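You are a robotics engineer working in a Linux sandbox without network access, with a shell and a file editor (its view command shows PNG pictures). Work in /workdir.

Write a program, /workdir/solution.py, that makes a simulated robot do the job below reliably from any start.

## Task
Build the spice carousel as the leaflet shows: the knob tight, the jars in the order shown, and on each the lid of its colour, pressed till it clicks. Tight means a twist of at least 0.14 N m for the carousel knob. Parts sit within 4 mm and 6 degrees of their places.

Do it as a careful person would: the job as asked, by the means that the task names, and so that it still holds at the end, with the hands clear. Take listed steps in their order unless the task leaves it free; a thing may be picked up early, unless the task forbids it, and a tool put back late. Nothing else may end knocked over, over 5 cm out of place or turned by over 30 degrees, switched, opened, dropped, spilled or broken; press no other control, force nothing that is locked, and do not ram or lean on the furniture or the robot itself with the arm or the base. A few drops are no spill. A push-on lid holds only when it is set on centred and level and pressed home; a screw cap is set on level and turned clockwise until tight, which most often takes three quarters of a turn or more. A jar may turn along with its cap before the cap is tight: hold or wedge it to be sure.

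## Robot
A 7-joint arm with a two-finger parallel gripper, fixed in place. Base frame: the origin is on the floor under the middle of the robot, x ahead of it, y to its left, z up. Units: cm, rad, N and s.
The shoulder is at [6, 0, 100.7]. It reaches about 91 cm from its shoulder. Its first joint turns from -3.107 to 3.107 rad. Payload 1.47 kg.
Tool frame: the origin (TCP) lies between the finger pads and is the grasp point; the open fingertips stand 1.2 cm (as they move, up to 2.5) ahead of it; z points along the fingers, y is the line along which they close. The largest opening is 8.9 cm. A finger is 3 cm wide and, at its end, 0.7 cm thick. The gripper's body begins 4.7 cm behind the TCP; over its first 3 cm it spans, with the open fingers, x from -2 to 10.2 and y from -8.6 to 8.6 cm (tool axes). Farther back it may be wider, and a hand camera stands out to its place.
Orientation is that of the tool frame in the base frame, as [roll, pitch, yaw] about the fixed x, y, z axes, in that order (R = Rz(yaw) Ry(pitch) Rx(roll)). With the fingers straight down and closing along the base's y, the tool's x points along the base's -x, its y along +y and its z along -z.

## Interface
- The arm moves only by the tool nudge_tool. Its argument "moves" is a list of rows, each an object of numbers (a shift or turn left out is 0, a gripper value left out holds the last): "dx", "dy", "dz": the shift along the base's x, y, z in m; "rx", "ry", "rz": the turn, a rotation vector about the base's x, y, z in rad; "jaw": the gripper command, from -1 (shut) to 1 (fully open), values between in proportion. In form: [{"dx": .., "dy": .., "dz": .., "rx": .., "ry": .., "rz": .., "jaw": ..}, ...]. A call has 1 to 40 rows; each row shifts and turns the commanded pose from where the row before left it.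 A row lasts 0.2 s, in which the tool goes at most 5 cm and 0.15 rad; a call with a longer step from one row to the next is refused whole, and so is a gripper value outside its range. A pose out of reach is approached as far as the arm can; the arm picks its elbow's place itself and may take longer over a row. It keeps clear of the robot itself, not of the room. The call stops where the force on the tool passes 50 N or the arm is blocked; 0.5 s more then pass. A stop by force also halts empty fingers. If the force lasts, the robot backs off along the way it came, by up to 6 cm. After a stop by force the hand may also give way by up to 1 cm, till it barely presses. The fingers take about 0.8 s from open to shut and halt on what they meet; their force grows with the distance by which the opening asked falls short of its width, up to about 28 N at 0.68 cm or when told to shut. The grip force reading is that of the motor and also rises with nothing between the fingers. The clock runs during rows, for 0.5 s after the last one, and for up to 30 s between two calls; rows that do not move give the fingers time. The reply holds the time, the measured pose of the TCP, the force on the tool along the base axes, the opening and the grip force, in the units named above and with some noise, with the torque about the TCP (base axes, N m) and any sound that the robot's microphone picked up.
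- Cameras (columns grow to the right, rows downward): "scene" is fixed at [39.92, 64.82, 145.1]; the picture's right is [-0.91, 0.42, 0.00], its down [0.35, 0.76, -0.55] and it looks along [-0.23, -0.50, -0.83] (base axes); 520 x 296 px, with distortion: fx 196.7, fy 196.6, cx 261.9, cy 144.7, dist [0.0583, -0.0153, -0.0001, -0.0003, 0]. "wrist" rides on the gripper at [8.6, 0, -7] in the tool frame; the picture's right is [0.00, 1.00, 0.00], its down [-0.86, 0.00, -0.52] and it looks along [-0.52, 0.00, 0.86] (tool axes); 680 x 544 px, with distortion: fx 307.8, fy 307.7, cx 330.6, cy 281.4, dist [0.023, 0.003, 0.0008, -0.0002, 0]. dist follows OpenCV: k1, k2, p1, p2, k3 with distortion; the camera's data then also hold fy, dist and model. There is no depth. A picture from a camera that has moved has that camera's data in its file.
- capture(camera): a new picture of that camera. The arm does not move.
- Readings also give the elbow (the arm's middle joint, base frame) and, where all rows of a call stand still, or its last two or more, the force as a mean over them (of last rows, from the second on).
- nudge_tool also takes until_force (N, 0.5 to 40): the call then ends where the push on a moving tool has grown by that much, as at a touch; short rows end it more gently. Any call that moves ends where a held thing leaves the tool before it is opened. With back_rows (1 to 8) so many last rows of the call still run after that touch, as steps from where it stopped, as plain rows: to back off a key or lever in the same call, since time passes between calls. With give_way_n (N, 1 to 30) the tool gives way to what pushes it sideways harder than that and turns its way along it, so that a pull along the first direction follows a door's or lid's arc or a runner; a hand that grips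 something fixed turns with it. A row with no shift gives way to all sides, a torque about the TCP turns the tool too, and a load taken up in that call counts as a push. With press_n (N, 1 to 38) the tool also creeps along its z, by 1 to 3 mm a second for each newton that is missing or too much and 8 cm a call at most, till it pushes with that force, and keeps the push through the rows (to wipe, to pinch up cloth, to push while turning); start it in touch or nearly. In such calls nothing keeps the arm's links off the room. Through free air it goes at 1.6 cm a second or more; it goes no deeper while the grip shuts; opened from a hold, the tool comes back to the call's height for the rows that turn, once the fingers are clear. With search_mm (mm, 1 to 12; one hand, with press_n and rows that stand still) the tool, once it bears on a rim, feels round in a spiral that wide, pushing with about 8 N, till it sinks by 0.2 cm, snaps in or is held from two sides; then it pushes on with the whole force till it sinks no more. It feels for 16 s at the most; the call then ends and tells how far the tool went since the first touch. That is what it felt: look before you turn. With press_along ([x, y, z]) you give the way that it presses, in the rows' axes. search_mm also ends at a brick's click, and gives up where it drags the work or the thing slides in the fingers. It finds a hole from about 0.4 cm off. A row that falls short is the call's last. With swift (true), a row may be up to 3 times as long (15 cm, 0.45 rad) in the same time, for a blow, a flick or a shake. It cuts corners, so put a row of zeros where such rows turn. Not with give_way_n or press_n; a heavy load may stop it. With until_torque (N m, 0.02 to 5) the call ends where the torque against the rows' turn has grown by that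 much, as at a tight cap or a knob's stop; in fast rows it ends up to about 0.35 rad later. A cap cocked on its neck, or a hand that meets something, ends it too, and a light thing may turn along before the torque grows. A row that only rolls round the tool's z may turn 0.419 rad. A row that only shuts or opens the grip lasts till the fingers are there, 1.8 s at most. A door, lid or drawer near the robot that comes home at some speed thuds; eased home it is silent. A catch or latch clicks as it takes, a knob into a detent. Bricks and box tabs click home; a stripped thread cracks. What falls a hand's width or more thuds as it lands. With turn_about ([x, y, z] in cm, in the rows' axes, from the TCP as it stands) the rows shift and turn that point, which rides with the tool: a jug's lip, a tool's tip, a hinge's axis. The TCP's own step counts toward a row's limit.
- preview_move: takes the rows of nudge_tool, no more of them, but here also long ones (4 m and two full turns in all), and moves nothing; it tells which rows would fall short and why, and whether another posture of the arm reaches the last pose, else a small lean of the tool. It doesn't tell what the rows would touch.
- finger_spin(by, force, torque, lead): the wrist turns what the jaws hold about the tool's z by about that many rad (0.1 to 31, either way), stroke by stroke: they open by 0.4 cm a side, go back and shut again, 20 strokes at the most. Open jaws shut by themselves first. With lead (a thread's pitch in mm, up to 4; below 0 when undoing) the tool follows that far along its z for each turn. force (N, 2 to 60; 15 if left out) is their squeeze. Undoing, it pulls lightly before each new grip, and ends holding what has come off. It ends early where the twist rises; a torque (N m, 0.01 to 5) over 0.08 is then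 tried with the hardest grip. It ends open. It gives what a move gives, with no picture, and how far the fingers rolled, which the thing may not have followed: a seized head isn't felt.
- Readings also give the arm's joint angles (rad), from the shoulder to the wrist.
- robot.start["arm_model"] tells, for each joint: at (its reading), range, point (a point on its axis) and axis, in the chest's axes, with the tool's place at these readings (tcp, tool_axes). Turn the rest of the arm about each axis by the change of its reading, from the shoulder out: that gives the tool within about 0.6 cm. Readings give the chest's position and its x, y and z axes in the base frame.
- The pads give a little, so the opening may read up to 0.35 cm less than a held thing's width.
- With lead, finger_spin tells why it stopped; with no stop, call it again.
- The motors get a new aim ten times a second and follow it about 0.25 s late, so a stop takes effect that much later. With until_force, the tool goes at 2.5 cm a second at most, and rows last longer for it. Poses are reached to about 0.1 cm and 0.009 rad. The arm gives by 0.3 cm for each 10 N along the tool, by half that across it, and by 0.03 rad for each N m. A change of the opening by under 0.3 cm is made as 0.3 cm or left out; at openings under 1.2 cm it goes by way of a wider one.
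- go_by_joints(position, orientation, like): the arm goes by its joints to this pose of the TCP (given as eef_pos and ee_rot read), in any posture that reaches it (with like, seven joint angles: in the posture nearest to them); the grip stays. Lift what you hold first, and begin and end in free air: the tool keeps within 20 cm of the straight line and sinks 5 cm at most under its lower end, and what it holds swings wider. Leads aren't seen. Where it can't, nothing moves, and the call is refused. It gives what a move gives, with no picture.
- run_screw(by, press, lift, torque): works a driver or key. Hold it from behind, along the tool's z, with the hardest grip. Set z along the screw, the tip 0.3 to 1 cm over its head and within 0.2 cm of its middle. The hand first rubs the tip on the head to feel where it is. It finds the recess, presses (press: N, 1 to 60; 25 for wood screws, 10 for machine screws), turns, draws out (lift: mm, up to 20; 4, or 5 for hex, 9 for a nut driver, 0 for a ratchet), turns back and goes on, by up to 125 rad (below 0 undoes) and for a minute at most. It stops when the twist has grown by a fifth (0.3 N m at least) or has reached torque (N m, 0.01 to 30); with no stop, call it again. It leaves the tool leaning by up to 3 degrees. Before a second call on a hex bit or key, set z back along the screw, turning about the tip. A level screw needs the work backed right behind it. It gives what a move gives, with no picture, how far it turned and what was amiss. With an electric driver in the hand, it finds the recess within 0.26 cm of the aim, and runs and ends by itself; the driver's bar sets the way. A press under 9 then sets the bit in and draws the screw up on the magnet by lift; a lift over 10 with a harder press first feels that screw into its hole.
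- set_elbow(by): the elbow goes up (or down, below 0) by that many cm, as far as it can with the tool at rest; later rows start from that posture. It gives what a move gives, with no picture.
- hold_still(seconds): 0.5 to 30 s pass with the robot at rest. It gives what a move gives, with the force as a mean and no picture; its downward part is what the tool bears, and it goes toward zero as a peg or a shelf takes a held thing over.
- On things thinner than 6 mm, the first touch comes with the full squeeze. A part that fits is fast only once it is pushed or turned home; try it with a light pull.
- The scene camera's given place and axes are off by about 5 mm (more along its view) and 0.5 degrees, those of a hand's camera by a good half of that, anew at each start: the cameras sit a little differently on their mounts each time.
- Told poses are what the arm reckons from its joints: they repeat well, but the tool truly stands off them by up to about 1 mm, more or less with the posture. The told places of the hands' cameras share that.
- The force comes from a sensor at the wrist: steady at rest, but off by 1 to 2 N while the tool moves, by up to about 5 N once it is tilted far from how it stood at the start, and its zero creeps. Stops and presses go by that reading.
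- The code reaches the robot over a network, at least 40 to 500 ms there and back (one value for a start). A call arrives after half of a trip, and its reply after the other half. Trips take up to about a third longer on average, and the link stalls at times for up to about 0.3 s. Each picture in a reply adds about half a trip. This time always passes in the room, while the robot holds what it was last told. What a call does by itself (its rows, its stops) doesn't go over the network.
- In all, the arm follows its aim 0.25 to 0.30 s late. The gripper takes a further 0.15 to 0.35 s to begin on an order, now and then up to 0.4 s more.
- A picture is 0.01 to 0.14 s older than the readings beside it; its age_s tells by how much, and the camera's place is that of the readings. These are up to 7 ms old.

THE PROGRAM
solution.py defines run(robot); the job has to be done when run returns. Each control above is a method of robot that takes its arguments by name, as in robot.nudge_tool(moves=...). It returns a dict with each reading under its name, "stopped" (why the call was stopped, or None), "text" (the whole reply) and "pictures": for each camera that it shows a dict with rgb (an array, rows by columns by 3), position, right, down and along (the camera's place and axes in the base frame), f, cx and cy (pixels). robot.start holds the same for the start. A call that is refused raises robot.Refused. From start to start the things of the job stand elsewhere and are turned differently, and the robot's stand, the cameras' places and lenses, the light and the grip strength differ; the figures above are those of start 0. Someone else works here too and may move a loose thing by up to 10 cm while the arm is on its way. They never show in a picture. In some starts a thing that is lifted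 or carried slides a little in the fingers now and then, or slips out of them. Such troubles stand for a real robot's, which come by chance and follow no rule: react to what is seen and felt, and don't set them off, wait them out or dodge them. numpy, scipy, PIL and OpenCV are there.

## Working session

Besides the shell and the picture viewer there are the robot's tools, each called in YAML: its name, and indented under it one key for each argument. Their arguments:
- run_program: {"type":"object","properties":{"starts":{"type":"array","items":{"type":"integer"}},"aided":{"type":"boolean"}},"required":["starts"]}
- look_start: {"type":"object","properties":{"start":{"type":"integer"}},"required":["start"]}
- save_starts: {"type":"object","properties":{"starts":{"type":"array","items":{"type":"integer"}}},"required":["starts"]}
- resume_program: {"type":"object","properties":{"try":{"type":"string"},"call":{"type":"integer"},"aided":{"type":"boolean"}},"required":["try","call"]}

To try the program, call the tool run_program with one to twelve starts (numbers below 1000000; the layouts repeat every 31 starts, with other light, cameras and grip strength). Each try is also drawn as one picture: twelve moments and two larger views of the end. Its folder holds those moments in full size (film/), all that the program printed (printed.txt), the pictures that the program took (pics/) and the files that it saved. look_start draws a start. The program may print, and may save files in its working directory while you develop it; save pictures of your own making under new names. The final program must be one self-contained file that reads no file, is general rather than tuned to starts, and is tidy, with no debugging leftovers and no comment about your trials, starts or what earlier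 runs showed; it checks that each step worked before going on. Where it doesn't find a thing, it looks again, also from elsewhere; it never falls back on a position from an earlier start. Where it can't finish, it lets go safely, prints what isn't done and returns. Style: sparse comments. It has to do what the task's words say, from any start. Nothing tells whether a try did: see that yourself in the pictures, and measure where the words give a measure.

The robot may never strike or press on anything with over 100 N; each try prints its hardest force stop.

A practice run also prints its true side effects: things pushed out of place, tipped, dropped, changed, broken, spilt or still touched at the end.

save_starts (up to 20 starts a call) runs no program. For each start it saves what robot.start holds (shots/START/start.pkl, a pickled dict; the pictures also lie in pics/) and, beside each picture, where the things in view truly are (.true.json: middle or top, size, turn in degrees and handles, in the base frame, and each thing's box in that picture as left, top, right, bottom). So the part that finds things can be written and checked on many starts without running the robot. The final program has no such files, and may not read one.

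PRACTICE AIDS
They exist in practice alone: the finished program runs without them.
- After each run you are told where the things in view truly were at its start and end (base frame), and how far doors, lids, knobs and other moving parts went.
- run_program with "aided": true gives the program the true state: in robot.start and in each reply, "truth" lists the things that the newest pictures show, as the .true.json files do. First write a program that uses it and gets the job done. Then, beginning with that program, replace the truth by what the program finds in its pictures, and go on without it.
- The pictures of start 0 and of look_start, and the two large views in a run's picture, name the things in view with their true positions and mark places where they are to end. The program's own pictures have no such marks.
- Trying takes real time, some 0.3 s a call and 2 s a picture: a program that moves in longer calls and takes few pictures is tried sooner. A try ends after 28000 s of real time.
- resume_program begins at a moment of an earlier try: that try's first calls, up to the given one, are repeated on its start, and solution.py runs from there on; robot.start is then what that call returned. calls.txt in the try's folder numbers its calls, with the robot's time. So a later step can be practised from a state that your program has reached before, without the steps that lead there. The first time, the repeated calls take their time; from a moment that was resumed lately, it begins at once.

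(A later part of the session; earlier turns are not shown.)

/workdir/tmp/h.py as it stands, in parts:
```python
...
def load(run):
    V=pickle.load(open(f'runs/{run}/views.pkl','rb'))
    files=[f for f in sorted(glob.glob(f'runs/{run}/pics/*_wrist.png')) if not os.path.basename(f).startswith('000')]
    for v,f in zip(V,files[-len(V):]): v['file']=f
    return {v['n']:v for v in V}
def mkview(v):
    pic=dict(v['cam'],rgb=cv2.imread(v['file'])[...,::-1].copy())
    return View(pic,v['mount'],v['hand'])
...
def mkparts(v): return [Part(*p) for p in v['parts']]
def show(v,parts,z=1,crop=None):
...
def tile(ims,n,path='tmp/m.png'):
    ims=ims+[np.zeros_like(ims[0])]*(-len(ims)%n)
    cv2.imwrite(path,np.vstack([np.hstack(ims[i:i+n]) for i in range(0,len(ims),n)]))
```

run_program:
  starts: [1,2,4,5,6,9,11,12,13,14,17,29]

```text
start 1: the program ran to its end; ended at 708 s after 268 calls; force stops 0; side effects: none; picture: runs/023_start1/film.png
truly, at the start (base frame, cm): carousel base middle [28.9, 51.8, 81.3], turned -27.0 degrees; bamboo turntable middle [20.8, 72.0, 76.0], turned -47.0 degrees; bamboo jar ring middle [49.5, 41.4, 75.5], turned 41.0 degrees; steel sleeve middle [14.6, 48.6, 76.3], turned 48.0 degrees; red spice jar middle [9.8, 81.6, 77.5], turned -159.0 degrees; yellow spice jar middle [19.5, 34.4, 77.5], turned 174.0 degrees; green spice jar middle [1.0, 47.5, 77.5], turned 160.0 degrees; orange spice jar middle [14.5, 56.7, 77.5], turned 142.0 degrees; blue spice jar middle [5.8, 67.4, 77.5], turned 155.0 degrees; black spice jar middle [0.9, 61.5, 77.5], turned 20.0 degrees; carousel knob middle [21.4, 24.9, 75.6], turned 3.0 degrees; red jar lid middle [30.0, 20.8, 74.8], turned -78.0 degrees; yellow jar lid middle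 [44.9, 25.7, 74.8], turned -29.0 degrees; green jar lid middle [31.8, 37.0, 74.8], turned 136.0 degrees; orange jar lid middle [27.3, 29.7, 74.8], turned 88.0 degrees; blue jar lid middle [39.7, 17.7, 74.8], turned 60.0 degrees
truly, at the end (base frame, cm): bamboo turntable middle [28.8, 51.9, 77.8], turned -47.0 degrees; bamboo jar ring middle [28.9, 51.8, 81.3], turned 41.0 degrees; steel sleeve middle [28.9, 51.8, 85.1], turned 49.0 degrees; red spice jar middle [30.1, 46.0, 80.1], turned -165.0 degrees; yellow spice jar middle [34.5, 49.9, 80.1], turned 174.0 degrees; green spice jar middle [33.5, 55.6, 80.1], turned 154.0 degrees; orange spice jar middle [28.0, 57.7, 80.1], turned 106.0 degrees; blue spice jar middle [23.5, 53.9, 80.1], turned -145.0 degrees; black spice jar middle [24.5, 48.1, 80.1], turned 17.0 degrees; carousel knob middle [28.9, 51.8, 89.1], turned 11.0 degrees; red jar lid middle [30.1, 46.0, 83.3], turned -76.0 degrees; yellow jar lid middle [34.5, 49.9, 83.3], turned 9.0 degrees; green jar lid middle [33.5, 55.6, 83.3], turned -155.0 degrees; orange jar lid middle [28.0, 57.7, 83.3], turned 114.0 degrees; blue jar lid middle [23.5, 53.9, 83.3], turned 90.0 degrees; black jar lid middle [24.5, 48.1, 83.3], turned -25.0 degrees
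done; 16; real; 472; cpu; 64

start 2: the program ran to its end; ended at 806 s after 279 calls; force stops 0; side effects: none; picture: runs/023_start2/film.png
truly, at the start (base frame, cm): carousel base middle [45.8, 55.7, 81.3], turned -45.0 degrees; bamboo turntable middle [37.5, 76.3, 76.0], turned 52.0 degrees; bamboo jar ring middle [61.8, 45.8, 75.5], turned -133.0 degrees; steel sleeve middle [33.8, 43.8, 76.3], turned 41.0 degrees; red spice jar middle [38.9, 40.0, 77.5], turned 109.0 degrees; yellow spice jar middle [9.6, 61.9, 77.5], turned -143.0 degrees; green spice jar middle [33.4, 59.3, 77.5], turned 118.0 degrees; orange spice jar middle [22.0, 65.2, 77.5], turned 10.0 degrees; blue spice jar middle [26.9, 53.8, 77.5], turned 80.0 degrees; black spice jar middle [13.3, 71.0, 77.5], turned 48.0 degrees; carousel knob middle [19.5, 57.0, 75.6], turned -119.0 degrees; red jar lid middle [52.2, 26.4, 74.8], turned 59.0 degrees; yellow jar lid middle [42.5, 25.7, 74.8], turned -123.0 degrees; green jar lid middle [43.6, 34.5, 74.8], turned 106.0 degrees; orange jar lid middle [30.8, 37.9, 74.8], turned 138.0 degrees; blue jar lid middle [53.9, 18.6, 74.8], turned -153.0 degrees
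truly, at the end (base frame, cm): bamboo turntable middle [45.9, 55.7, 77.8], turned 52.0 degrees; bamboo jar ring middle [45.9, 55.8, 81.3], turned -91.0 degrees; steel sleeve middle [45.8, 55.8, 85.1], turned 49.0 degrees; red spice jar middle [45.8, 49.8, 80.1], turned 108.0 degrees; yellow spice jar middle [51.0, 52.8, 80.1], turned -158.0 degrees; green spice jar middle [50.9, 58.7, 80.1], turned 132.0 degrees; orange spice jar middle [46.0, 61.8, 80.1], turned 10.0 degrees; blue spice jar middle [40.8, 58.9, 80.1], turned 48.0 degrees; black spice jar middle [40.8, 53.0, 80.1], turned -82.0 degrees; carousel knob middle [45.8, 55.7, 89.1], turned -122.0 degrees; red jar lid middle [45.8, 49.8, 83.3], turned 51.0 degrees; yellow jar lid middle [51.0, 52.8, 83.3], turned -122.0 degrees; green jar lid middle [50.9, 58.7, 83.3], turned 106.0 degrees; orange jar lid middle [46.0, 61.8, 83.3], turned 139.0 degrees; blue jar lid middle [40.8, 58.9, 83.3], turned -153.0 degrees; black jar lid middle [40.8, 53.0, 83.3], turned -162.0 degrees
done; 16; real; 551; cpu; 86; 80 TROUBLE red jar something near the red jar has moved

start 4: the program ran to its end; ended at 857 s after 272 calls; force stops 0; side effects: none; picture: runs/023_start4/film.png
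truly, at the start (base frame, cm): carousel base middle [47.9, 45.9, 81.3], turned 42.0 degrees; bamboo turntable middle [26.1, 65.2, 76.0], turned 134.0 degrees; bamboo jar ring middle [61.5, 31.2, 75.5], turned -35.0 degrees; steel sleeve middle [27.8, 38.5, 76.3], turned 121.0 degrees; red spice jar middle [15.0, 50.3, 77.5], turned -151.0 degrees; yellow spice jar middle [23.1, 30.8, 77.5], turned -76.0 degrees; green spice jar middle [1.1, 47.5, 77.5], turned 138.0 degrees; orange spice jar middle [34.5, 43.2, 77.5], turned 58.0 degrees; blue spice jar middle [18.6, 40.6, 77.5], turned -8.0 degrees; black spice jar middle [7.5, 53.9, 77.5], turned -2.0 degrees; carousel knob middle [7.3, 42.5, 75.6], turned -135.0 degrees; red jar lid middle [40.4, 15.8, 74.8], turned -138.0 degrees; yellow jar lid middle [49.5, 19.0, 74.8], turned 58.0 degrees; green jar lid middle [42.9, 34.9, 74.8], turned -148.0 degrees; orange jar lid middle [41.3, 25.2, 74.8], turned -136.0 degrees; blue jar lid middle [46.7, 10.5, 74.8], turned -158.0 degrees
truly, at the end (base frame, cm): bamboo turntable middle [47.8, 45.7, 77.8], turned 126.0 degrees; bamboo jar ring middle [47.8, 45.7, 81.3], turned -48.0 degrees; steel sleeve middle [47.8, 45.7, 85.1], turned 116.0 degrees; red spice jar middle [49.6, 51.4, 80.1], turned -149.0 degrees; yellow spice jar middle [43.9, 50.1, 80.1], turned -67.0 degrees; green spice jar middle [42.2, 44.5, 80.1], turned -43.0 degrees; orange spice jar middle [46.2, 40.1, 80.1], turned 66.0 degrees; blue spice jar middle [51.9, 41.5, 80.1], turned -6.0 degrees; black spice jar middle [53.6, 47.1, 80.1], turned 12.0 degrees; carousel knob middle [47.8, 45.6, 89.1], turned -132.0 degrees; red jar lid middle [49.6, 51.4, 83.3], turned -139.0 degrees; yellow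 jar lid middle [43.9, 50.1, 83.3], turned 89.0 degrees; green jar lid middle [42.2, 44.5, 83.3], turned 128.0 degrees; orange jar lid middle [46.2, 40.1, 83.3], turned -160.0 degrees; blue jar lid middle [51.9, 41.5, 83.3], turned -150.0 degrees; black jar lid middle [53.6, 47.1, 83.3], turned -64.0 degrees
done; 16; real; 539; cpu; 64

start 5: the program ran to its end; ended at 822 s after 300 calls; force stops 0; side effects: none; picture: runs/023_start5/film.png
truly, at the start (base frame, cm): carousel base middle [37.1, 55.0, 81.3], turned -47.0 degrees; bamboo turntable middle [24.6, 81.1, 76.0], turned 132.0 degrees; bamboo jar ring middle [58.7, 42.8, 75.5], turned 118.0 degrees; steel sleeve middle [23.1, 48.4, 76.3], turned -123.0 degrees; red spice jar middle [18.7, 56.1, 77.5], turned 170.0 degrees; yellow spice jar middle [13.1, 47.9, 77.5], turned 61.0 degrees; green spice jar middle [29.4, 66.1, 77.5], turned 17.0 degrees; orange spice jar middle [25.7, 40.0, 77.5], turned 168.0 degrees; blue spice jar middle [9.2, 62.4, 77.5], turned -39.0 degrees; black spice jar middle [9.6, 72.7, 77.5], turned -49.0 degrees; carousel knob middle [14.2, 68.0, 75.6], turned -54.0 degrees; red jar lid middle [39.8, 39.7, 74.8], turned 21.0 degrees; yellow jar lid middle [52.2, 26.7, 74.8], turned -45.0 degrees; green jar lid middle [50.7, 58.9, 74.8], turned -72.0 degrees; orange jar lid middle [33.9, 30.5, 74.8], turned 46.0 degrees; blue jar lid middle [46.7, 19.8, 74.8], turned 107.0 degrees
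truly, at the end (base frame, cm): bamboo turntable middle [37.1, 55.1, 77.8], turned 102.0 degrees; bamboo jar ring middle [37.1, 55.1, 81.3], turned 147.0 degrees; steel sleeve middle [37.1, 55.0, 85.1], turned -156.0 degrees; red spice jar middle [31.9, 52.4, 80.1], turned 168.0 degrees; yellow spice jar middle [36.9, 49.2, 80.1], turned 61.0 degrees; green spice jar middle [42.2, 52.0, 80.1], turned 18.0 degrees; orange spice jar middle [42.3, 57.9, 80.1], turned 163.0 degrees; blue spice jar middle [37.4, 61.0, 80.1], turned -38.0 degrees; black spice jar middle [32.1, 58.3, 80.1], turned 124.0 degrees; carousel knob middle [37.1, 55.0, 89.1], turned -122.0 degrees; red jar lid middle [31.9, 52.4, 83.3], turned -34.0 degrees; yellow jar lid middle [36.9, 49.2, 83.3], turned 0.0 degrees; green jar lid middle [42.2, 52.0, 83.3], turned 4.0 degrees; orange jar lid middle [42.3, 57.9, 83.3], turned 41.0 degrees; blue jar lid middle [37.4, 61.0, 83.3], turned 77.0 degrees; black jar lid middle [32.1, 58.3, 83.3], turned -88.0 degrees
done; 16; real; 535; cpu; 73; 15 TROUBLE turntable the turntable is not where it was; 76 TROUBLE knob the knob sits askew in the fingers

start 6: the program ran to its end; ended at 756 s after 275 calls; force stops 0; side effects: none; picture: runs/023_start6/film.png
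truly, at the start (base frame, cm): carousel base middle [56.8, 17.0, 81.3], turned -90.0 degrees; bamboo turntable middle [62.6, 37.4, 76.0], turned -83.0 degrees; bamboo jar ring middle [64.1, -10.9, 75.5], turned 70.0 degrees; steel sleeve middle [70.8, 23.9, 76.3], turned -100.0 degrees; red spice jar middle [62.7, 52.7, 77.5], turned -107.0 degrees; yellow spice jar middle [41.7, 24.3, 77.5], turned -25.0 degrees; green spice jar middle [34.6, 46.7, 77.5], turned -18.0 degrees; orange spice jar middle [69.3, 7.8, 77.5], turned 61.0 degrees; blue spice jar middle [46.0, 32.8, 77.5], turned 64.0 degrees; black spice jar middle [44.4, 43.8, 77.5], turned -136.0 degrees; carousel knob middle [38.8, 14.6, 75.6], turned 104.0 degrees; red jar lid middle [40.4, -4.9, 74.8], turned -72.0 degrees; yellow jar lid middle [47.8, -7.2, 74.8], turned 95.0 degrees; green jar lid middle [45.3, 13.7, 74.8], turned 105.0 degrees; orange jar lid middle [36.0, 6.8, 74.8], turned -165.0 degrees; blue jar lid middle [35.2, -15.5, 74.8], turned -52.0 degrees
truly, at the end (base frame, cm): bamboo turntable middle [56.8, 16.9, 77.8], turned -98.0 degrees; bamboo jar ring middle [56.8, 17.0, 81.3], turned 108.0 degrees; steel sleeve middle [56.8, 17.0, 85.1], turned -99.0 degrees; red spice jar middle [55.1, 22.6, 80.1], turned 87.0 degrees; yellow spice jar middle [51.1, 18.3, 80.1], turned -28.0 degrees; green spice jar middle [52.9, 12.7, 80.1], turned -33.0 degrees; orange spice jar middle [58.7, 11.3, 80.1], turned 61.0 degrees; blue spice jar middle [62.5, 15.9, 80.1], turned 63.0 degrees; black spice jar middle [60.8, 21.3, 80.1], turned -132.0 degrees; carousel knob middle [56.8, 17.0, 89.1], turned 112.0 degrees; red jar lid middle [55.1, 22.6, 83.3], turned -14.0 degrees; yellow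 jar lid middle [51.1, 18.3, 83.3], turned 100.0 degrees; green jar lid middle [52.9, 12.7, 83.3], turned 113.0 degrees; orange jar lid middle [58.7, 11.3, 83.3], turned 142.0 degrees; blue jar lid middle [62.5, 15.9, 83.3], turned -155.0 degrees; black jar lid middle [60.8, 21.3, 83.3], turned -91.0 degrees
done; 16; real; 531; cpu; 65

start 9: the program ran to its end; ended at 793 s after 285 calls; force stops 0; side effects: none; picture: runs/023_start9/film.png
truly, at the start (base frame, cm): carousel base middle [56.6, 16.6, 81.3], turned 25.0 degrees; bamboo turntable middle [67.4, 42.4, 76.0], turned -92.0 degrees; bamboo jar ring middle [67.8, -6.1, 75.5], turned 109.0 degrees; steel sleeve middle [40.9, 31.4, 76.3], turned 93.0 degrees; red spice jar middle [51.9, 38.7, 77.5], turned -126.0 degrees; yellow spice jar middle [77.0, 20.3, 77.5], turned 160.0 degrees; green spice jar middle [42.6, 46.7, 77.5], turned -34.0 degrees; orange spice jar middle [47.8, 30.9, 77.5], turned 100.0 degrees; blue spice jar middle [40.3, 38.0, 77.5], turned 31.0 degrees; black spice jar middle [51.6, 46.1, 77.5], turned -147.0 degrees; carousel knob middle [43.1, 16.4, 75.6], turned -52.0 degrees; red jar lid middle [42.8, -18.5, 74.8], turned -91.0 degrees; yellow jar lid middle [42.3, -3.3, 74.8], turned -119.0 degrees; green jar lid middle [73.2, 11.1, 74.8], turned -20.0 degrees; orange jar lid middle [38.9, 7.6, 74.8], turned -154.0 degrees; blue jar lid middle [42.4, -11.4, 74.8], turned -114.0 degrees
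truly, at the end (base frame, cm): bamboo turntable middle [56.5, 16.5, 77.8], turned -82.0 degrees; bamboo jar ring middle [56.6, 16.6, 81.3], turned 39.0 degrees; steel sleeve middle [56.6, 16.7, 85.1], turned 85.0 degrees; red spice jar middle [55.8, 22.6, 80.1], turned -126.0 degrees; yellow spice jar middle [51.2, 18.9, 80.1], turned 137.0 degrees; green spice jar middle [52.0, 13.0, 80.1], turned -58.0 degrees; orange spice jar middle [57.6, 10.9, 80.1], turned 101.0 degrees; blue spice jar middle [62.2, 14.6, 80.1], turned 14.0 degrees; black spice jar middle [61.3, 20.4, 80.1], turned -139.0 degrees; carousel knob middle [56.6, 16.6, 89.1], turned -46.0 degrees; red jar lid middle [55.8, 22.6, 83.3], turned -106.0 degrees; yellow jar lid middle [51.2, 18.9, 83.3], turned -112.0 degrees; green jar lid middle [52.0, 13.0, 83.3], turned -22.0 degrees; orange jar lid middle [57.6, 10.9, 83.3], turned -152.0 degrees; blue jar lid middle [62.2, 14.6, 83.3], turned -117.0 degrees; black jar lid middle [61.3, 20.4, 83.3], turned -90.0 degrees
done; 16; real; 527; cpu; 69; 33 TROUBLE ring the ring is not where it was

start 11: the program ran to its end; ended at 621 s after 192 calls; force stops 0; side effects: none; picture: runs/023_start11/film.png
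truly, at the start (base frame, cm): carousel base middle [43.9, 57.6, 81.3], turned -134.0 degrees; bamboo turntable middle [22.8, 67.0, 76.0], turned 161.0 degrees; bamboo jar ring middle [58.0, 42.9, 75.5], turned -42.0 degrees; steel sleeve middle [44.8, 34.3, 76.3], turned -12.0 degrees; red spice jar middle [2.0, 59.0, 77.5], turned -124.0 degrees; yellow spice jar middle [15.0, 44.7, 77.5], turned 22.0 degrees; green spice jar middle [5.5, 47.6, 77.5], turned 35.0 degrees; orange spice jar middle [12.0, 53.8, 77.5], turned 116.0 degrees; blue spice jar middle [38.6, 44.6, 77.5], turned -159.0 degrees; black spice jar middle [28.0, 48.2, 77.5], turned -138.0 degrees; carousel knob middle [25.6, 40.1, 75.6], turned 67.0 degrees; red jar lid middle [41.8, 15.3, 74.8], turned 130.0 degrees; yellow jar lid middle [29.1, 31.0, 74.8], turned 151.0 degrees; green jar lid middle [40.7, 26.3, 74.8], turned -110.0 degrees; orange jar lid middle [57.5, 23.5, 74.8], turned -80.0 degrees; blue jar lid middle [51.0, 27.7, 74.8], turned 24.0 degrees
truly, at the end (base frame, cm): bamboo turntable middle [43.6, 57.1, 77.8], turned 162.0 degrees; bamboo jar ring middle [43.5, 57.1, 81.3], turned -44.0 degrees; steel sleeve middle [43.5, 57.0, 85.1], turned -12.0 degrees; red spice jar middle [47.8, 53.0, 80.1], turned -108.0 degrees; yellow spice jar middle [15.0, 44.7, 77.5], turned 22.0 degrees; green spice jar middle [5.5, 47.6, 77.5], turned 35.0 degrees; orange spice jar middle [12.0, 53.8, 77.5], turned 116.0 degrees; blue spice jar middle [35.7, 40.0, 76.1], turned 67.0 degrees; black spice jar middle [42.1, 51.4, 80.1], turned -138.0 degrees; carousel knob middle [43.6, 57.1, 89.1], turned 70.0 degrees; red jar lid middle [41.8, 15.3, 74.8], turned 130.0 degrees; yellow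 jar lid middle [29.1, 31.0, 74.8], turned 151.0 degrees; green jar lid middle [40.7, 26.3, 74.8], turned -110.0 degrees; orange jar lid middle [57.5, 23.5, 74.8], turned -80.0 degrees; blue jar lid middle [51.0, 27.7, 74.8], turned 24.0 degrees; carousel leaflet middle [59.7, 71.3, 87.3], turned -47.0 degrees
Stopped because there is no room to set the blue jar down. Not done: blue jar, orange jar, green jar, yellow jar, red lid, black lid, blue lid, orange lid, green lid, yellow lid.
done; 6; real; 460; cpu; 74; 41 TROUBLE ring the ring is not where it was; 140 TROUBLE blue jar the blue jar left the fingers; 169 TROUBLE blue jar the place for setting down is taken; 174 TROUBLE blue jar the place for setting down is taken; 179 TROUBLE blue jar the place for setting down is taken; 184 TROUBLE blue jar the place for setting down is taken; 189 TROUBLE blue jar the place for setting down is taken; 190 TROUBLE blue jar there is no room to set the blue jar down

start 12: the program ran to its end; ended at 701 s after 265 calls; force stops 0; side effects: none; picture: runs/023_start12/film.png
truly, at the start (base frame, cm): carousel base middle [37.0, 46.6, 81.3], turned -135.0 degrees; bamboo turntable middle [23.3, 66.9, 76.0], turned -144.0 degrees; bamboo jar ring middle [58.1, 36.9, 75.5], turned -44.0 degrees; steel sleeve middle [29.4, 36.5, 76.3], turned 43.0 degrees; red spice jar middle [12.1, 44.5, 77.5], turned 87.0 degrees; yellow spice jar middle [16.6, 39.0, 77.5], turned -32.0 degrees; green spice jar middle [5.7, 59.6, 77.5], turned -34.0 degrees; orange spice jar middle [8.9, 51.3, 77.5], turned -34.0 degrees; blue spice jar middle [24.9, 32.0, 77.5], turned -101.0 degrees; black spice jar middle [18.3, 49.5, 77.5], turned -46.0 degrees; carousel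 knob middle [24.6, 44.2, 75.6], turned 132.0 degrees; red jar lid middle [42.3, 23.8, 74.8], turned 4.0 degrees; yellow jar lid middle [47.3, 16.9, 74.8], turned -4.0 degrees; green jar lid middle [40.8, 33.9, 74.8], turned -110.0 degrees; orange jar lid middle [30.5, 27.0, 74.8], turned -140.0 degrees; blue jar lid middle [44.4, 10.3, 74.8], turned 51.0 degrees
truly, at the end (base frame, cm): bamboo turntable middle [37.0, 46.7, 77.8], turned -135.0 degrees; bamboo jar ring middle [37.0, 46.7, 81.3], turned -36.0 degrees; steel sleeve middle [37.1, 46.7, 85.1], turned 43.0 degrees; red spice jar middle [41.7, 43.3, 80.1], turned 77.0 degrees; yellow spice jar middle [42.4, 49.1, 80.1], turned -32.0 degrees; green spice jar middle [37.7, 52.4, 80.1], turned 41.0 degrees; orange spice jar middle [32.3, 50.0, 80.1], turned -20.0 degrees; blue spice jar middle [31.7, 44.4, 80.1], turned -100.0 degrees; black spice jar middle [36.3, 40.8, 80.1], turned -48.0 degrees; carousel knob middle [37.0, 46.6, 89.1], turned -142.0 degrees; red jar lid middle [41.7, 43.3, 83.3], turned 2.0 degrees; yellow jar lid middle [42.4, 49.1, 83.3], turned -12.0 degrees; green jar lid middle [37.7, 52.4, 83.3], turned 12.0 degrees; orange jar lid middle [32.3, 50.0, 83.3], turned -134.0 degrees; blue jar lid middle [31.7, 44.4, 83.3], turned 0.0 degrees; black jar lid middle [36.3, 40.8, 83.3], turned 18.0 degrees
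done; 16; real; 507; cpu; 67

start 13: the program ran to its end; ended at 879 s after 282 calls; force stops 0; side effects: none; picture: runs/023_start13/film.png
truly, at the start (base frame, cm): carousel base middle [64.8, 15.5, 81.3], turned -75.0 degrees; bamboo turntable middle [67.0, 37.9, 76.0], turned 154.0 degrees; bamboo jar ring middle [64.0, -8.2, 75.5], turned -87.0 degrees; steel sleeve middle [49.7, 24.6, 76.3], turned -140.0 degrees; red spice jar middle [42.1, 12.1, 77.5], turned -83.0 degrees; yellow spice jar middle [41.4, 39.7, 77.5], turned 105.0 degrees; green spice jar middle [42.2, 47.1, 77.5], turned 45.0 degrees; orange spice jar middle [52.1, 10.4, 77.5], turned 178.0 degrees; blue spice jar middle [49.2, 18.6, 77.5], turned -88.0 degrees; black spice jar middle [49.2, 35.4, 77.5], turned -100.0 degrees; carousel knob middle [39.8, 30.0, 75.6], turned -10.0 degrees; red jar lid middle [42.2, -3.4, 74.8], turned -78.0 degrees; yellow jar lid middle [49.4, -14.2, 74.8], turned 96.0 degrees; green jar lid middle [49.2, 3.2, 74.8], turned 104.0 degrees; orange jar lid middle [42.7, 4.4, 74.8], turned -99.0 degrees; blue jar lid middle [40.2, -11.3, 74.8], turned 109.0 degrees
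truly, at the end (base frame, cm): bamboo turntable middle [64.9, 15.6, 77.8], turned 154.0 degrees; bamboo jar ring middle [64.9, 15.6, 81.3], turned -69.0 degrees; steel sleeve middle [64.9, 15.5, 85.1], turned -139.0 degrees; red spice jar middle [68.5, 20.1, 80.1], turned -83.0 degrees; yellow spice jar middle [62.9, 21.1, 80.1], turned 107.0 degrees; green spice jar middle [59.1, 16.6, 80.1], turned -115.0 degrees; orange spice jar middle [61.2, 11.0, 80.1], turned 178.0 degrees; blue spice jar middle [67.1, 10.0, 80.1], turned -89.0 degrees; black spice jar middle [70.6, 14.6, 80.1], turned -100.0 degrees; carousel knob middle [64.8, 15.5, 89.1], turned -2.0 degrees; red jar lid middle [68.5, 20.1, 83.3], turned -84.0 degrees; yellow jar lid middle [62.9, 21.1, 83.3], turned 129.0 degrees; green jar lid middle [59.1, 16.6, 83.3], turned 100.0 degrees; orange jar lid middle [61.2, 11.0, 83.3], turned -40.0 degrees; blue jar lid middle [67.1, 10.0, 83.3], turned 47.0 degrees; black jar lid middle [70.6, 14.6, 83.3], turned -65.0 degrees
done; 16; real; 543; cpu; 71; 34 TROUBLE ring the ring left the fingers

start 14: the program ran to its end; ended at 737 s after 266 calls; force stops 0; side effects: none; picture: runs/023_start14/film.png
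truly, at the start (base frame, cm): carousel base middle [40.6, 48.4, 81.3], turned -43.0 degrees; bamboo turntable middle [27.2, 63.4, 76.0], turned -53.0 degrees; bamboo jar ring middle [57.3, 39.0, 75.5], turned -139.0 degrees; steel sleeve middle [27.6, 38.0, 76.3], turned 105.0 degrees; red spice jar middle [14.7, 72.8, 77.5], turned 58.0 degrees; yellow spice jar middle [23.5, 45.4, 77.5], turned -171.0 degrees; green spice jar middle [5.6, 62.6, 77.5], turned -161.0 degrees; orange spice jar middle [47.0, 59.7, 77.5], turned 157.0 degrees; blue spice jar middle [15.8, 52.5, 77.5], turned 162.0 degrees; black spice jar middle [12.2, 45.2, 77.5], turned -113.0 degrees; carousel knob middle [43.6, 29.0, 75.6], turned -12.0 degrees; red jar lid middle [35.7, 30.8, 74.8], turned -51.0 degrees; yellow jar lid middle [51.0, 15.5, 74.8], turned 99.0 degrees; green jar lid middle [23.0, 31.8, 74.8], turned 74.0 degrees; orange jar lid middle [30.0, 26.6, 74.8], turned -99.0 degrees; blue jar lid middle [39.7, 18.8, 74.8], turned -19.0 degrees
truly, at the end (base frame, cm): bamboo turntable middle [40.7, 48.4, 77.8], turned -45.0 degrees; bamboo jar ring middle [40.7, 48.4, 81.3], turned -152.0 degrees; steel sleeve middle [40.7, 48.4, 85.1], turned 105.0 degrees; red spice jar middle [40.8, 54.3, 80.1], turned -144.0 degrees; yellow spice jar middle [35.7, 51.6, 80.1], turned -171.0 degrees; green spice jar middle [35.6, 45.6, 80.1], turned 64.0 degrees; orange spice jar middle [40.6, 42.5, 80.1], turned 159.0 degrees; blue spice jar middle [45.8, 45.4, 80.1], turned 162.0 degrees; black spice jar middle [45.9, 51.3, 80.1], turned -136.0 degrees; carousel knob middle [40.6, 48.3, 89.1], turned -3.0 degrees; red jar lid middle [40.8, 54.3, 83.3], turned -7.0 degrees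; yellow jar lid middle [35.7, 51.6, 83.3], turned 114.0 degrees; green jar lid middle [35.6, 45.6, 83.3], turned 74.0 degrees; orange jar lid middle [40.6, 42.5, 83.3], turned -135.0 degrees; blue jar lid middle [45.8, 45.4, 83.3], turned -43.0 degrees; black jar lid middle [45.9, 51.3, 83.3], turned 51.0 degrees
done; 16; real; 509; cpu; 62

start 17: the program ran to its end; ended at 782 s after 292 calls; force stops 0; side effects: none; picture: runs/023_start17/film.png
truly, at the start (base frame, cm): carousel base middle [42.7, 58.3, 81.3], turned -168.0 degrees; bamboo turntable middle [25.7, 75.1, 76.0], turned -37.0 degrees; bamboo jar ring middle [57.8, 43.7, 75.5], turned -45.0 degrees; steel sleeve middle [24.4, 55.1, 76.3], turned 38.0 degrees; red spice jar middle [30.0, 46.0, 77.5], turned 20.0 degrees; yellow spice jar middle [17.0, 51.8, 77.5], turned 83.0 degrees; green spice jar middle [19.1, 61.7, 77.5], turned -52.0 degrees; orange spice jar middle [26.1, 37.5, 77.5], turned 132.0 degrees; blue spice jar middle [7.3, 58.6, 77.5], turned 130.0 degrees; black spice jar middle [1.8, 62.6, 77.5], turned -43.0 degrees; carousel knob middle [43.1, 19.2, 75.6], turned -107.0 degrees; red jar lid middle [37.4, 26.8, 74.8], turned 65.0 degrees; yellow jar lid middle [53.2, 23.1, 74.8], turned 172.0 degrees; green jar lid middle [22.1, 43.7, 74.8], turned -151.0 degrees; orange jar lid middle [33.2, 34.2, 74.8], turned -43.0 degrees; blue jar lid middle [38.8, 42.1, 74.8], turned 133.0 degrees
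truly, at the end (base frame, cm): carousel base middle [42.4, 57.8, 81.3], turned -168.0 degrees; bamboo turntable middle [42.4, 57.8, 77.8], turned -49.0 degrees; bamboo jar ring middle [42.4, 57.9, 81.3], turned -30.0 degrees; steel sleeve middle [42.4, 57.8, 85.1], turned -3.0 degrees; red spice jar middle [37.4, 55.0, 80.1], turned 20.0 degrees; yellow spice jar middle [42.5, 52.1, 80.1], turned 86.0 degrees; green spice jar middle [47.6, 55.1, 80.1], turned -51.0 degrees; orange spice jar middle [47.4, 60.9, 80.1], turned 152.0 degrees; blue spice jar middle [42.3, 63.9, 80.1], turned 131.0 degrees; black spice jar middle [37.2, 60.8, 80.1], turned 111.0 degrees; carousel knob middle [42.4, 57.8, 89.1], turned -98.0 degrees; red jar lid middle [37.4, 55.0, 83.3], turned 80.0 degrees; yellow jar lid middle [42.5, 52.1, 83.3], turned -28.0 degrees; green jar lid middle [47.6, 55.1, 83.3], turned -151.0 degrees; orange jar lid middle [47.4, 60.9, 83.3], turned -30.0 degrees; blue jar lid middle [42.3, 63.9, 83.3], turned 166.0 degrees
done; 16; real; 540; cpu; 74; 71 TROUBLE knob the knob is not where it was

start 29: the program ran to its end; ended at 803 s after 281 calls; force stops 0; side effects: none; picture: runs/023_start29/film.png
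truly, at the start (base frame, cm): carousel base middle [47.5, 53.7, 81.3], turned -43.0 degrees; bamboo turntable middle [38.1, 70.9, 76.0], turned -39.0 degrees; bamboo jar ring middle [64.4, 42.2, 75.5], turned -34.0 degrees; steel sleeve middle [35.5, 34.4, 76.3], turned -135.0 degrees; red spice jar middle [21.4, 63.9, 77.5], turned 116.0 degrees; yellow spice jar middle [28.5, 48.6, 77.5], turned -18.0 degrees; green spice jar middle [10.4, 65.8, 77.5], turned -129.0 degrees; orange spice jar middle [25.4, 40.4, 77.5], turned -74.0 degrees; blue spice jar middle [14.1, 56.6, 77.5], turned 180.0 degrees; black spice jar middle [24.0, 77.4, 77.5], turned -44.0 degrees; carousel knob middle [59.5, 59.0, 75.6], turned -100.0 degrees; red jar lid middle [36.8, 42.1, 74.8], turned 121.0 degrees; yellow jar lid middle [40.7, 29.2, 74.8], turned 78.0 degrees; green jar lid middle [44.7, 40.0, 74.8], turned 26.0 degrees; orange jar lid middle [49.6, 24.7, 74.8], turned -9.0 degrees; blue jar lid middle [61.2, 22.8, 74.8], turned -126.0 degrees
truly, at the end (base frame, cm): bamboo turntable middle [47.5, 53.7, 77.8], turned -39.0 degrees; bamboo jar ring middle [47.5, 53.7, 81.3], turned -35.0 degrees; steel sleeve middle [47.5, 53.7, 85.1], turned -150.0 degrees; red spice jar middle [52.8, 56.3, 80.1], turned 115.0 degrees; yellow spice jar middle [48.0, 59.7, 80.1], turned -20.0 degrees; green spice jar middle [42.8, 57.2, 80.1], turned 37.0 degrees; orange spice jar middle [42.2, 51.4, 80.1], turned -90.0 degrees; blue spice jar middle [47.1, 48.0, 80.1], turned -179.0 degrees; black spice jar middle [52.4, 50.5, 80.1], turned -6.0 degrees; carousel knob middle [47.5, 53.7, 89.1], turned -157.0 degrees; red jar lid middle [52.8, 56.3, 83.3], turned 53.0 degrees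; yellow jar lid middle [48.0, 59.7, 83.3], turned 75.0 degrees; green jar lid middle [42.8, 57.2, 83.3], turned -115.0 degrees; orange jar lid middle [42.2, 51.4, 83.3], turned -11.0 degrees; blue jar lid middle [47.1, 48.0, 83.3], turned 48.0 degrees; black jar lid middle [52.4, 50.5, 83.3], turned -19.0 degrees
Stopped because the black lid does not show in its place. Not done: black lid.
done; 15; real; 516; cpu; 61
```

```bash
cd /workdir; awk '$1>=137 && $1<=176' runs/023_start11/log.txt | grep -E '^[0-9]+ ' | grep -v option | cut -c1-215; echo; grep -v '^[0-9]*   \.' runs/023_start29/log.txt | tail -8 | cut -c1-200
```

```text
137   . 481.70 [38.57 44.35 82.4 ] e [ 0.02 -0.04 -0.08] F [-0.4 -0.5  0.5] w 5.00 q [ 0.72  0.38  0.23  2.05 -0.19  0.59  0.29] 
138   . 482.90 [38.59 44.32 82.45] e [ 0.04 -0.07 -0.03] F [-0.4 -0.2  0.6] w 3.36 q [ 0.72  0.38  0.23  2.05 -0.19  0.59  0.29] 
138 grip blue jar 3.36 -0.15
139   . 483.60 [38.56 44.35 83.88] e [ 0.01 -0.04 -0.1 ] F [-0.2 -0.7 -0.5] w 3.36 q [ 0.71  0.35  0.24  2.04 -0.17  0.63  0.28] 
140   . 485.00 [38.54 44.35 96.28] e [  0.75 -11.2   -4.67] F [-0.1 -0.6  0.6] w 0.00 q [ 0.68  0.17  0.28  1.89 -0.09  0.94  0.21] {'stopped': 'stopped in row 4: the held thing left the tool; the commanded pose is 
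140 TROUBLE blue jar the blue jar left the fingers
141   . 490.40 [ 27.51  40.35 119.05] e [0.03 0.13 0.05] F [ 0.  -0.6  0.1] w 8.83 q [ 0.62  0.03  0.47  1.36 -0.01  1.76 -2.57] 
143   . 493.10 [ 27.6   46.35 112.05] e [0.02 0.01 0.05] F [-0.2 -0.1  0.2] w 8.83 q [ 0.67  0.14  0.44  1.46  0.09  1.54 -1.49] 
145   . 496.60 [ 35.83  48.4  116.09] e [-0.01  0.11  0.09] F [-0.1 -0.2  0.7] w 8.83 q [ 0.72  0.16  0.34  1.37 -0.06  1.37  0.04] 
147   . 500.10 [ 37.82  40.07 112.04] e [0.03 0.04 0.04] F [-0.9 -0.7  0.3] w 8.83 q [ 0.76  0.13  0.23  1.46 -0.18  1.56  1.55] 
148 seated blue jar [-0.03 -0.1 ] 0.15 413 colour 1.54
148 carousel [43.63 57.06] moved [-0.03  0.01] -0.00 score 0.64 1603
148 stock 10 of 10 orange jar[12.  53.9] yellow jar[14.9 44.8] green jar[ 5.5 47.7] yellow lid[29.1 30.9] orange lid[57.5 23.3] red lid[41.7 15.1] blue lid[50.9 27.5] green lid[40.6 26.2] black lid[48.  11.2] blue j
149   . 518.20 [ 32.97  37.22 114.01] e [0.   0.02 0.01] F [-0.4 -0.3  0.4] w 8.83 q [ 0.74 -0.04  0.19  1.58  0.01  1.59  2.47] 
151   . 522.20 [ 38.39  44.86 106.02] e [-0.07  0.04  0.02] F [-0.2 -0.4  0.7] w 8.83 q [ 0.71  0.2   0.3   1.55 -0.13  1.32  0.75] 
153   . 525.50 [ 31.46  49.14 106.08] e [-0.11  0.06  0.08] F [-0.4 -0.1  0.5] w 8.83 q [ 0.72  0.21  0.4   1.55 -0.02  1.32 -0.65] 
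155   . 528.80 [ 26.69  42.52 108.02] e [-0.04  0.03  0.02] F [-0.5 -0.1  0.5] w 8.83 q [ 0.64 -0.04  0.49  1.77 -0.02  1.39 -2.13] 
156 seated blue jar [-0.02 -0.14] 0.11 795 colour 1.54
156 carousel [43.63 57.05] moved [ 0.   -0.01] 0.00 score 0.62 3166
156 stock 10 of 10 orange jar[12.  53.9] yellow jar[14.9 44.8] green jar[ 5.5 47.7] blue jar[38.2 46. ][ 0.  0. -1.] yellow lid[29.1 31. ] orange lid[57.5 23.3] blue lid[50.9 27.5] red lid[41.7 15.1] green lid[40.6 
156 aside [35.81 40.25 74.  ] -1.12 -1.46 0.06
156 move aside blue jar [ 0.  0. -1.] 0.45 0.48
157   . 543.60 [37.49 45.31 94.87] e [-0.64 -0.19  0.65] F [ 0.3 -0.2  0.8] w 5.83 q [0.72 0.11 0.16 2.08 0.46 0.7  2.04] 
158   . 544.50 [38.   45.45 94.19] e [-0.13 -0.05 -0.03] F [ 0.4 -0.1  0.4] w 5.83 q [0.76 0.09 0.15 2.15 0.41 0.54 2.3 ] 
159 confirm blue jar [-0.13 -0.03] 0.49 109 colour 0.06
160   . 548.60 [38.02 45.51 85.74] e [ 0.02  0.04 -0.04] F [0.3 0.2 0.9] w 5.83 q [0.74 0.25 0.2  2.21 0.54 0.33 2.15] 
161 confirm blue jar [-0.01 -0.27] 0.43 119 colour 0.07
162   . 552.40 [38.04 45.19 78.73] e [ 0.04 -0.01  0.  ] F [0.4 0.1 0.8] w 5.83 q [0.68 0.43 0.3  2.21 0.66 0.16 1.99] 
163   . 554.40 [38.03 45.18 78.72] e [ 0.03 -0.02 -0.01] F [0.5 0.  0.9] w 4.16 q [0.68 0.43 0.3  2.21 0.66 0.16 1.99] 
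163 grip blue jar 4.16 0.45
164   . 555.20 [38.02 45.13 80.18] e [ 0.02 -0.07 -0.05] F [ 0.5 -0.3 -0.4] w 4.16 q [0.7  0.38 0.27 2.22 0.64 0.2  2.02] 
165   . 563.90 [36.92 39.91 97.05] e [0.06 0.26 0.02] F [ 0.6 -0.2 -0.8] w 4.16 q [ 0.55  0.12  0.12  1.98  0.66  1.16 -1.91] 
166   . 566.60 [36.86 39.51 97.03] e [-0.   -0.14 -0.  ] F [ 0.1 -0.2 -1. ] w 4.16 q [ 0.41  0.49  0.1   1.64  0.86  1.71 -2.3 ] 
167 held blue jar [ 0.1  -0.9   0.08  0.04 -0.  ] 0.54 0.30
168   . 568.50 [36.18 39.85 85.11] e [ 0.01 -0.16 -0.03] F [ 0.4 -0.6 -0.4] w 4.16 q [ 0.46  0.67  0.09  1.7   0.86  1.54 -2.47] 
169   . 572.50 [36.12 39.83 77.64] e [-0.05 -0.18  2.  ] F [ 0.4 -0.4  0.2] w 4.16 q [ 0.45  0.83  0.1   1.66  0.85  1.45 -2.55] {'stopped': 'stopped in row 3: the force on the tool changed by as much as was aske', 
169 set down blue jar [-0.05 -0.18  1.5 ] stopped in row 3: the force on the tool changed by as much as was asked; the commanded pose now lies on the row's line, as far along as the tool got
169 TROUBLE blue jar the place for setting down is taken
170   . 574.40 [36.12 39.82 97.78] e [ 0.   -0.01  0.01] F [ 0.4 -0.3 -0.9] w 4.16 q [ 0.42  0.47  0.12  1.66  0.86  1.71 -2.29] 
170 aside [35.81 40.25 74.  ] -1.12 -1.33 0.07
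171   . 576.70 [36.2  40.08 97.79] e [0.   0.02 0.02] F [ 0.3  0.1 -0.7] w 4.16 q [ 0.42  0.57  0.15  1.5   0.79  1.81 -2.29] 
172 held blue jar [ 0.22 -0.43 -0.02  0.   -0.  ] 0.60 0.60
173   . 578.60 [36.   40.2  84.76] e [0.05 0.04 0.03] F [ 0.6 -0.2 -0.3] w 4.16 q [ 0.45  0.76  0.13  1.56  0.76  1.62 -2.46] 
174   . 582.40 [35.93 40.25 77.64] e [-0.02  0.09  2.41] F [ 0.2 -0.2  0.4] w 4.16 q [ 0.45  0.91  0.14  1.52  0.74  1.54 -2.53] {'stopped': 'stopped in row 3: the force on the tool changed by as much as was aske', 
174 set down blue jar [-0.02  0.09  1.91] stopped in row 3: the force on the tool changed by as much as was asked; the commanded pose now lies on the row's line, as far along as the tool got
174 TROUBLE blue jar the place for setting down is taken
175   . 584.10 [36.01 40.23 97.97] e [ 0.08 -0.02 -0.06] F [ 0.2  0.1 -1.1] w 4.16 q [ 0.41  0.56  0.18  1.51  0.78  1.8  -2.28] 
175 aside [35.81 40.25 74.  ] -1.12 -1.33 0.08
176   . 586.40 [36.02 40.15 98.1 ] e [ 0.07 -0.01  0.07] F [ 0.6 -0.2 -0.9] w 4.16 q [ 0.39  0.56  0.19  1.52  0.78  1.79 -2.28] 

268 pressed 26 snap [48.   59.69 84.88] [-1.58 -2.21 12.31]
272 carousel [47.58 53.79] moved [-0.03 -0.01] -0.00 score 0.44 253
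272 seated yellow lid [-0.03 -0.  ] 0.70 57 colour 0.00
280 carousel [47.58 53.83] moved [-0.01  0.04] -0.00 score 0.50 1153
280 seated ring [ 0. -0.] 0.50 1152 colour 0.05
280 seated knob [-0.02 -0.03] 0.51 235 colour 0.04
280 seated red lid [-0.03  0.02] 0.48 176 colour 0.11
280 seated black lid [0.01 0.03] 0.45 215 colour 0.34
```

```bash
cd /workdir; cat > tmp/t16.py <<'EOF'
exec(open('tmp/h.py').read())
V=load(sys.argv[1]); ims=[]
for n in map(int,sys.argv[2:]):
    v=V[n]; ims.append(show(mkview(v),mkparts(v)))
tile(ims,3)
EOF
python tmp/t16.py 023_start11 159 161 167 172 177 151; grep option runs/023_start11/log.txt | grep '^156' | cut -c1-100; grep -E 'held|set down' runs/023_start11/log.txt | tail -9 | cut -c1-80
```

```text
169 set down blue jar [-0.05 -0.18  1.5 ] stopped in row 3: the force on the too
172 held blue jar [ 0.22 -0.43 -0.02  0.   -0.  ] 0.60 0.60
174 set down blue jar [-0.02  0.09  1.91] stopped in row 3: the force on the too
177 held blue jar [-0.   -0.04 -0.02  0.    0.  ] 0.63 0.63
179 set down blue jar [ 0.07 -0.02  1.95] stopped in row 3: the force on the too
182 held blue jar [-0.01 -0.02 -0.01 -0.04  0.  ] 0.64 0.64
184 set down blue jar [-0.02  0.    1.97] stopped in row 3: the force on the too
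187 held blue jar [ 0.07 -0.12 -0.    0.01 -0.  ] 0.63 0.63
189 set down blue jar [-0.01  0.05  2.09] stopped in row 3: the force on the tooTraceback (most recent call last):
  File "/workdir/tmp/t16.py", line 4, in <module>
    v=V[n]; ims.append(show(mkview(v),mkparts(v)))
      ~^^^
KeyError: 151
```

View /workdir/tmp/m.png

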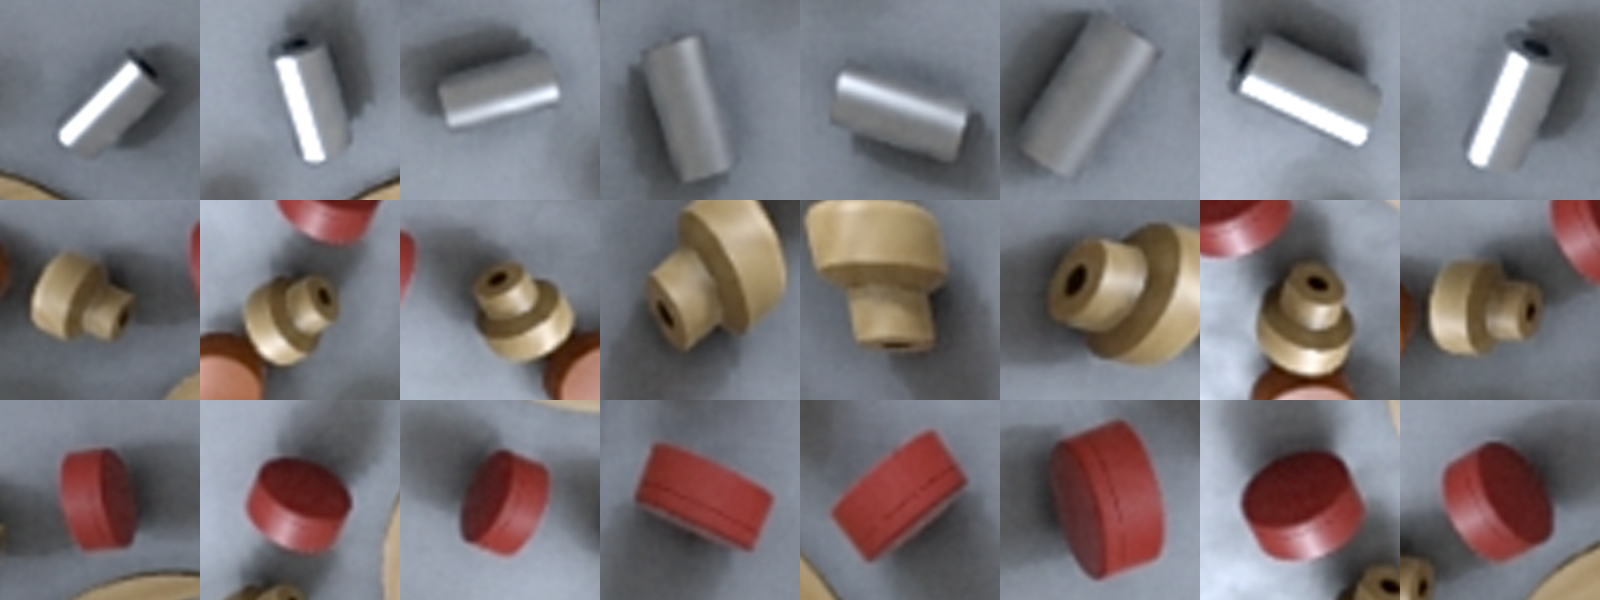

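```bash
cd /workdir; python tmp/t16.py 023_start11 152 159 161 167 172 187; grep option runs/023_start11/log.txt | grep -E '^1(48|56)' | cut -c1-100
```

```text
148   option blue jar [38.19 46.05 77.5 ] [0. 0. 1.] 0.38 639 0.24
148   option blue jar [38.16 45.99 77.5 ] [ 0.  0. -1.] 0.49 403 0.18
148   option blue jar [38.19 46.05 77.5 ] [0. 0. 1.] 0.38 639 0.24
148   option blue jar [38.15 45.99 77.5 ] [ 0.  0. -1.] 0.49 403 0.18
148   option blue jar [38.19 46.05 77.5 ] [0. 0. 1.] 0.38 639 0.24
148   option blue jar [38.15 45.99 77.5 ] [ 0.  0. -1.] 0.49 403 0.18
148   option blue jar [37.86 46.42 77.5 ] [0. 0. 1.] 0.29 638 0.19
148   option blue jar [37.82 46.56 77.5 ] [ 0.  0. -1.] 0.29 400 0.21
148   option blue jar [38.51 45.47 77.5 ] [0. 0. 1.] 0.22 642 0.21
148   option blue jar [38.47 45.27 77.5 ] [ 0.  0. -1.] 0.25 404 0.30
```

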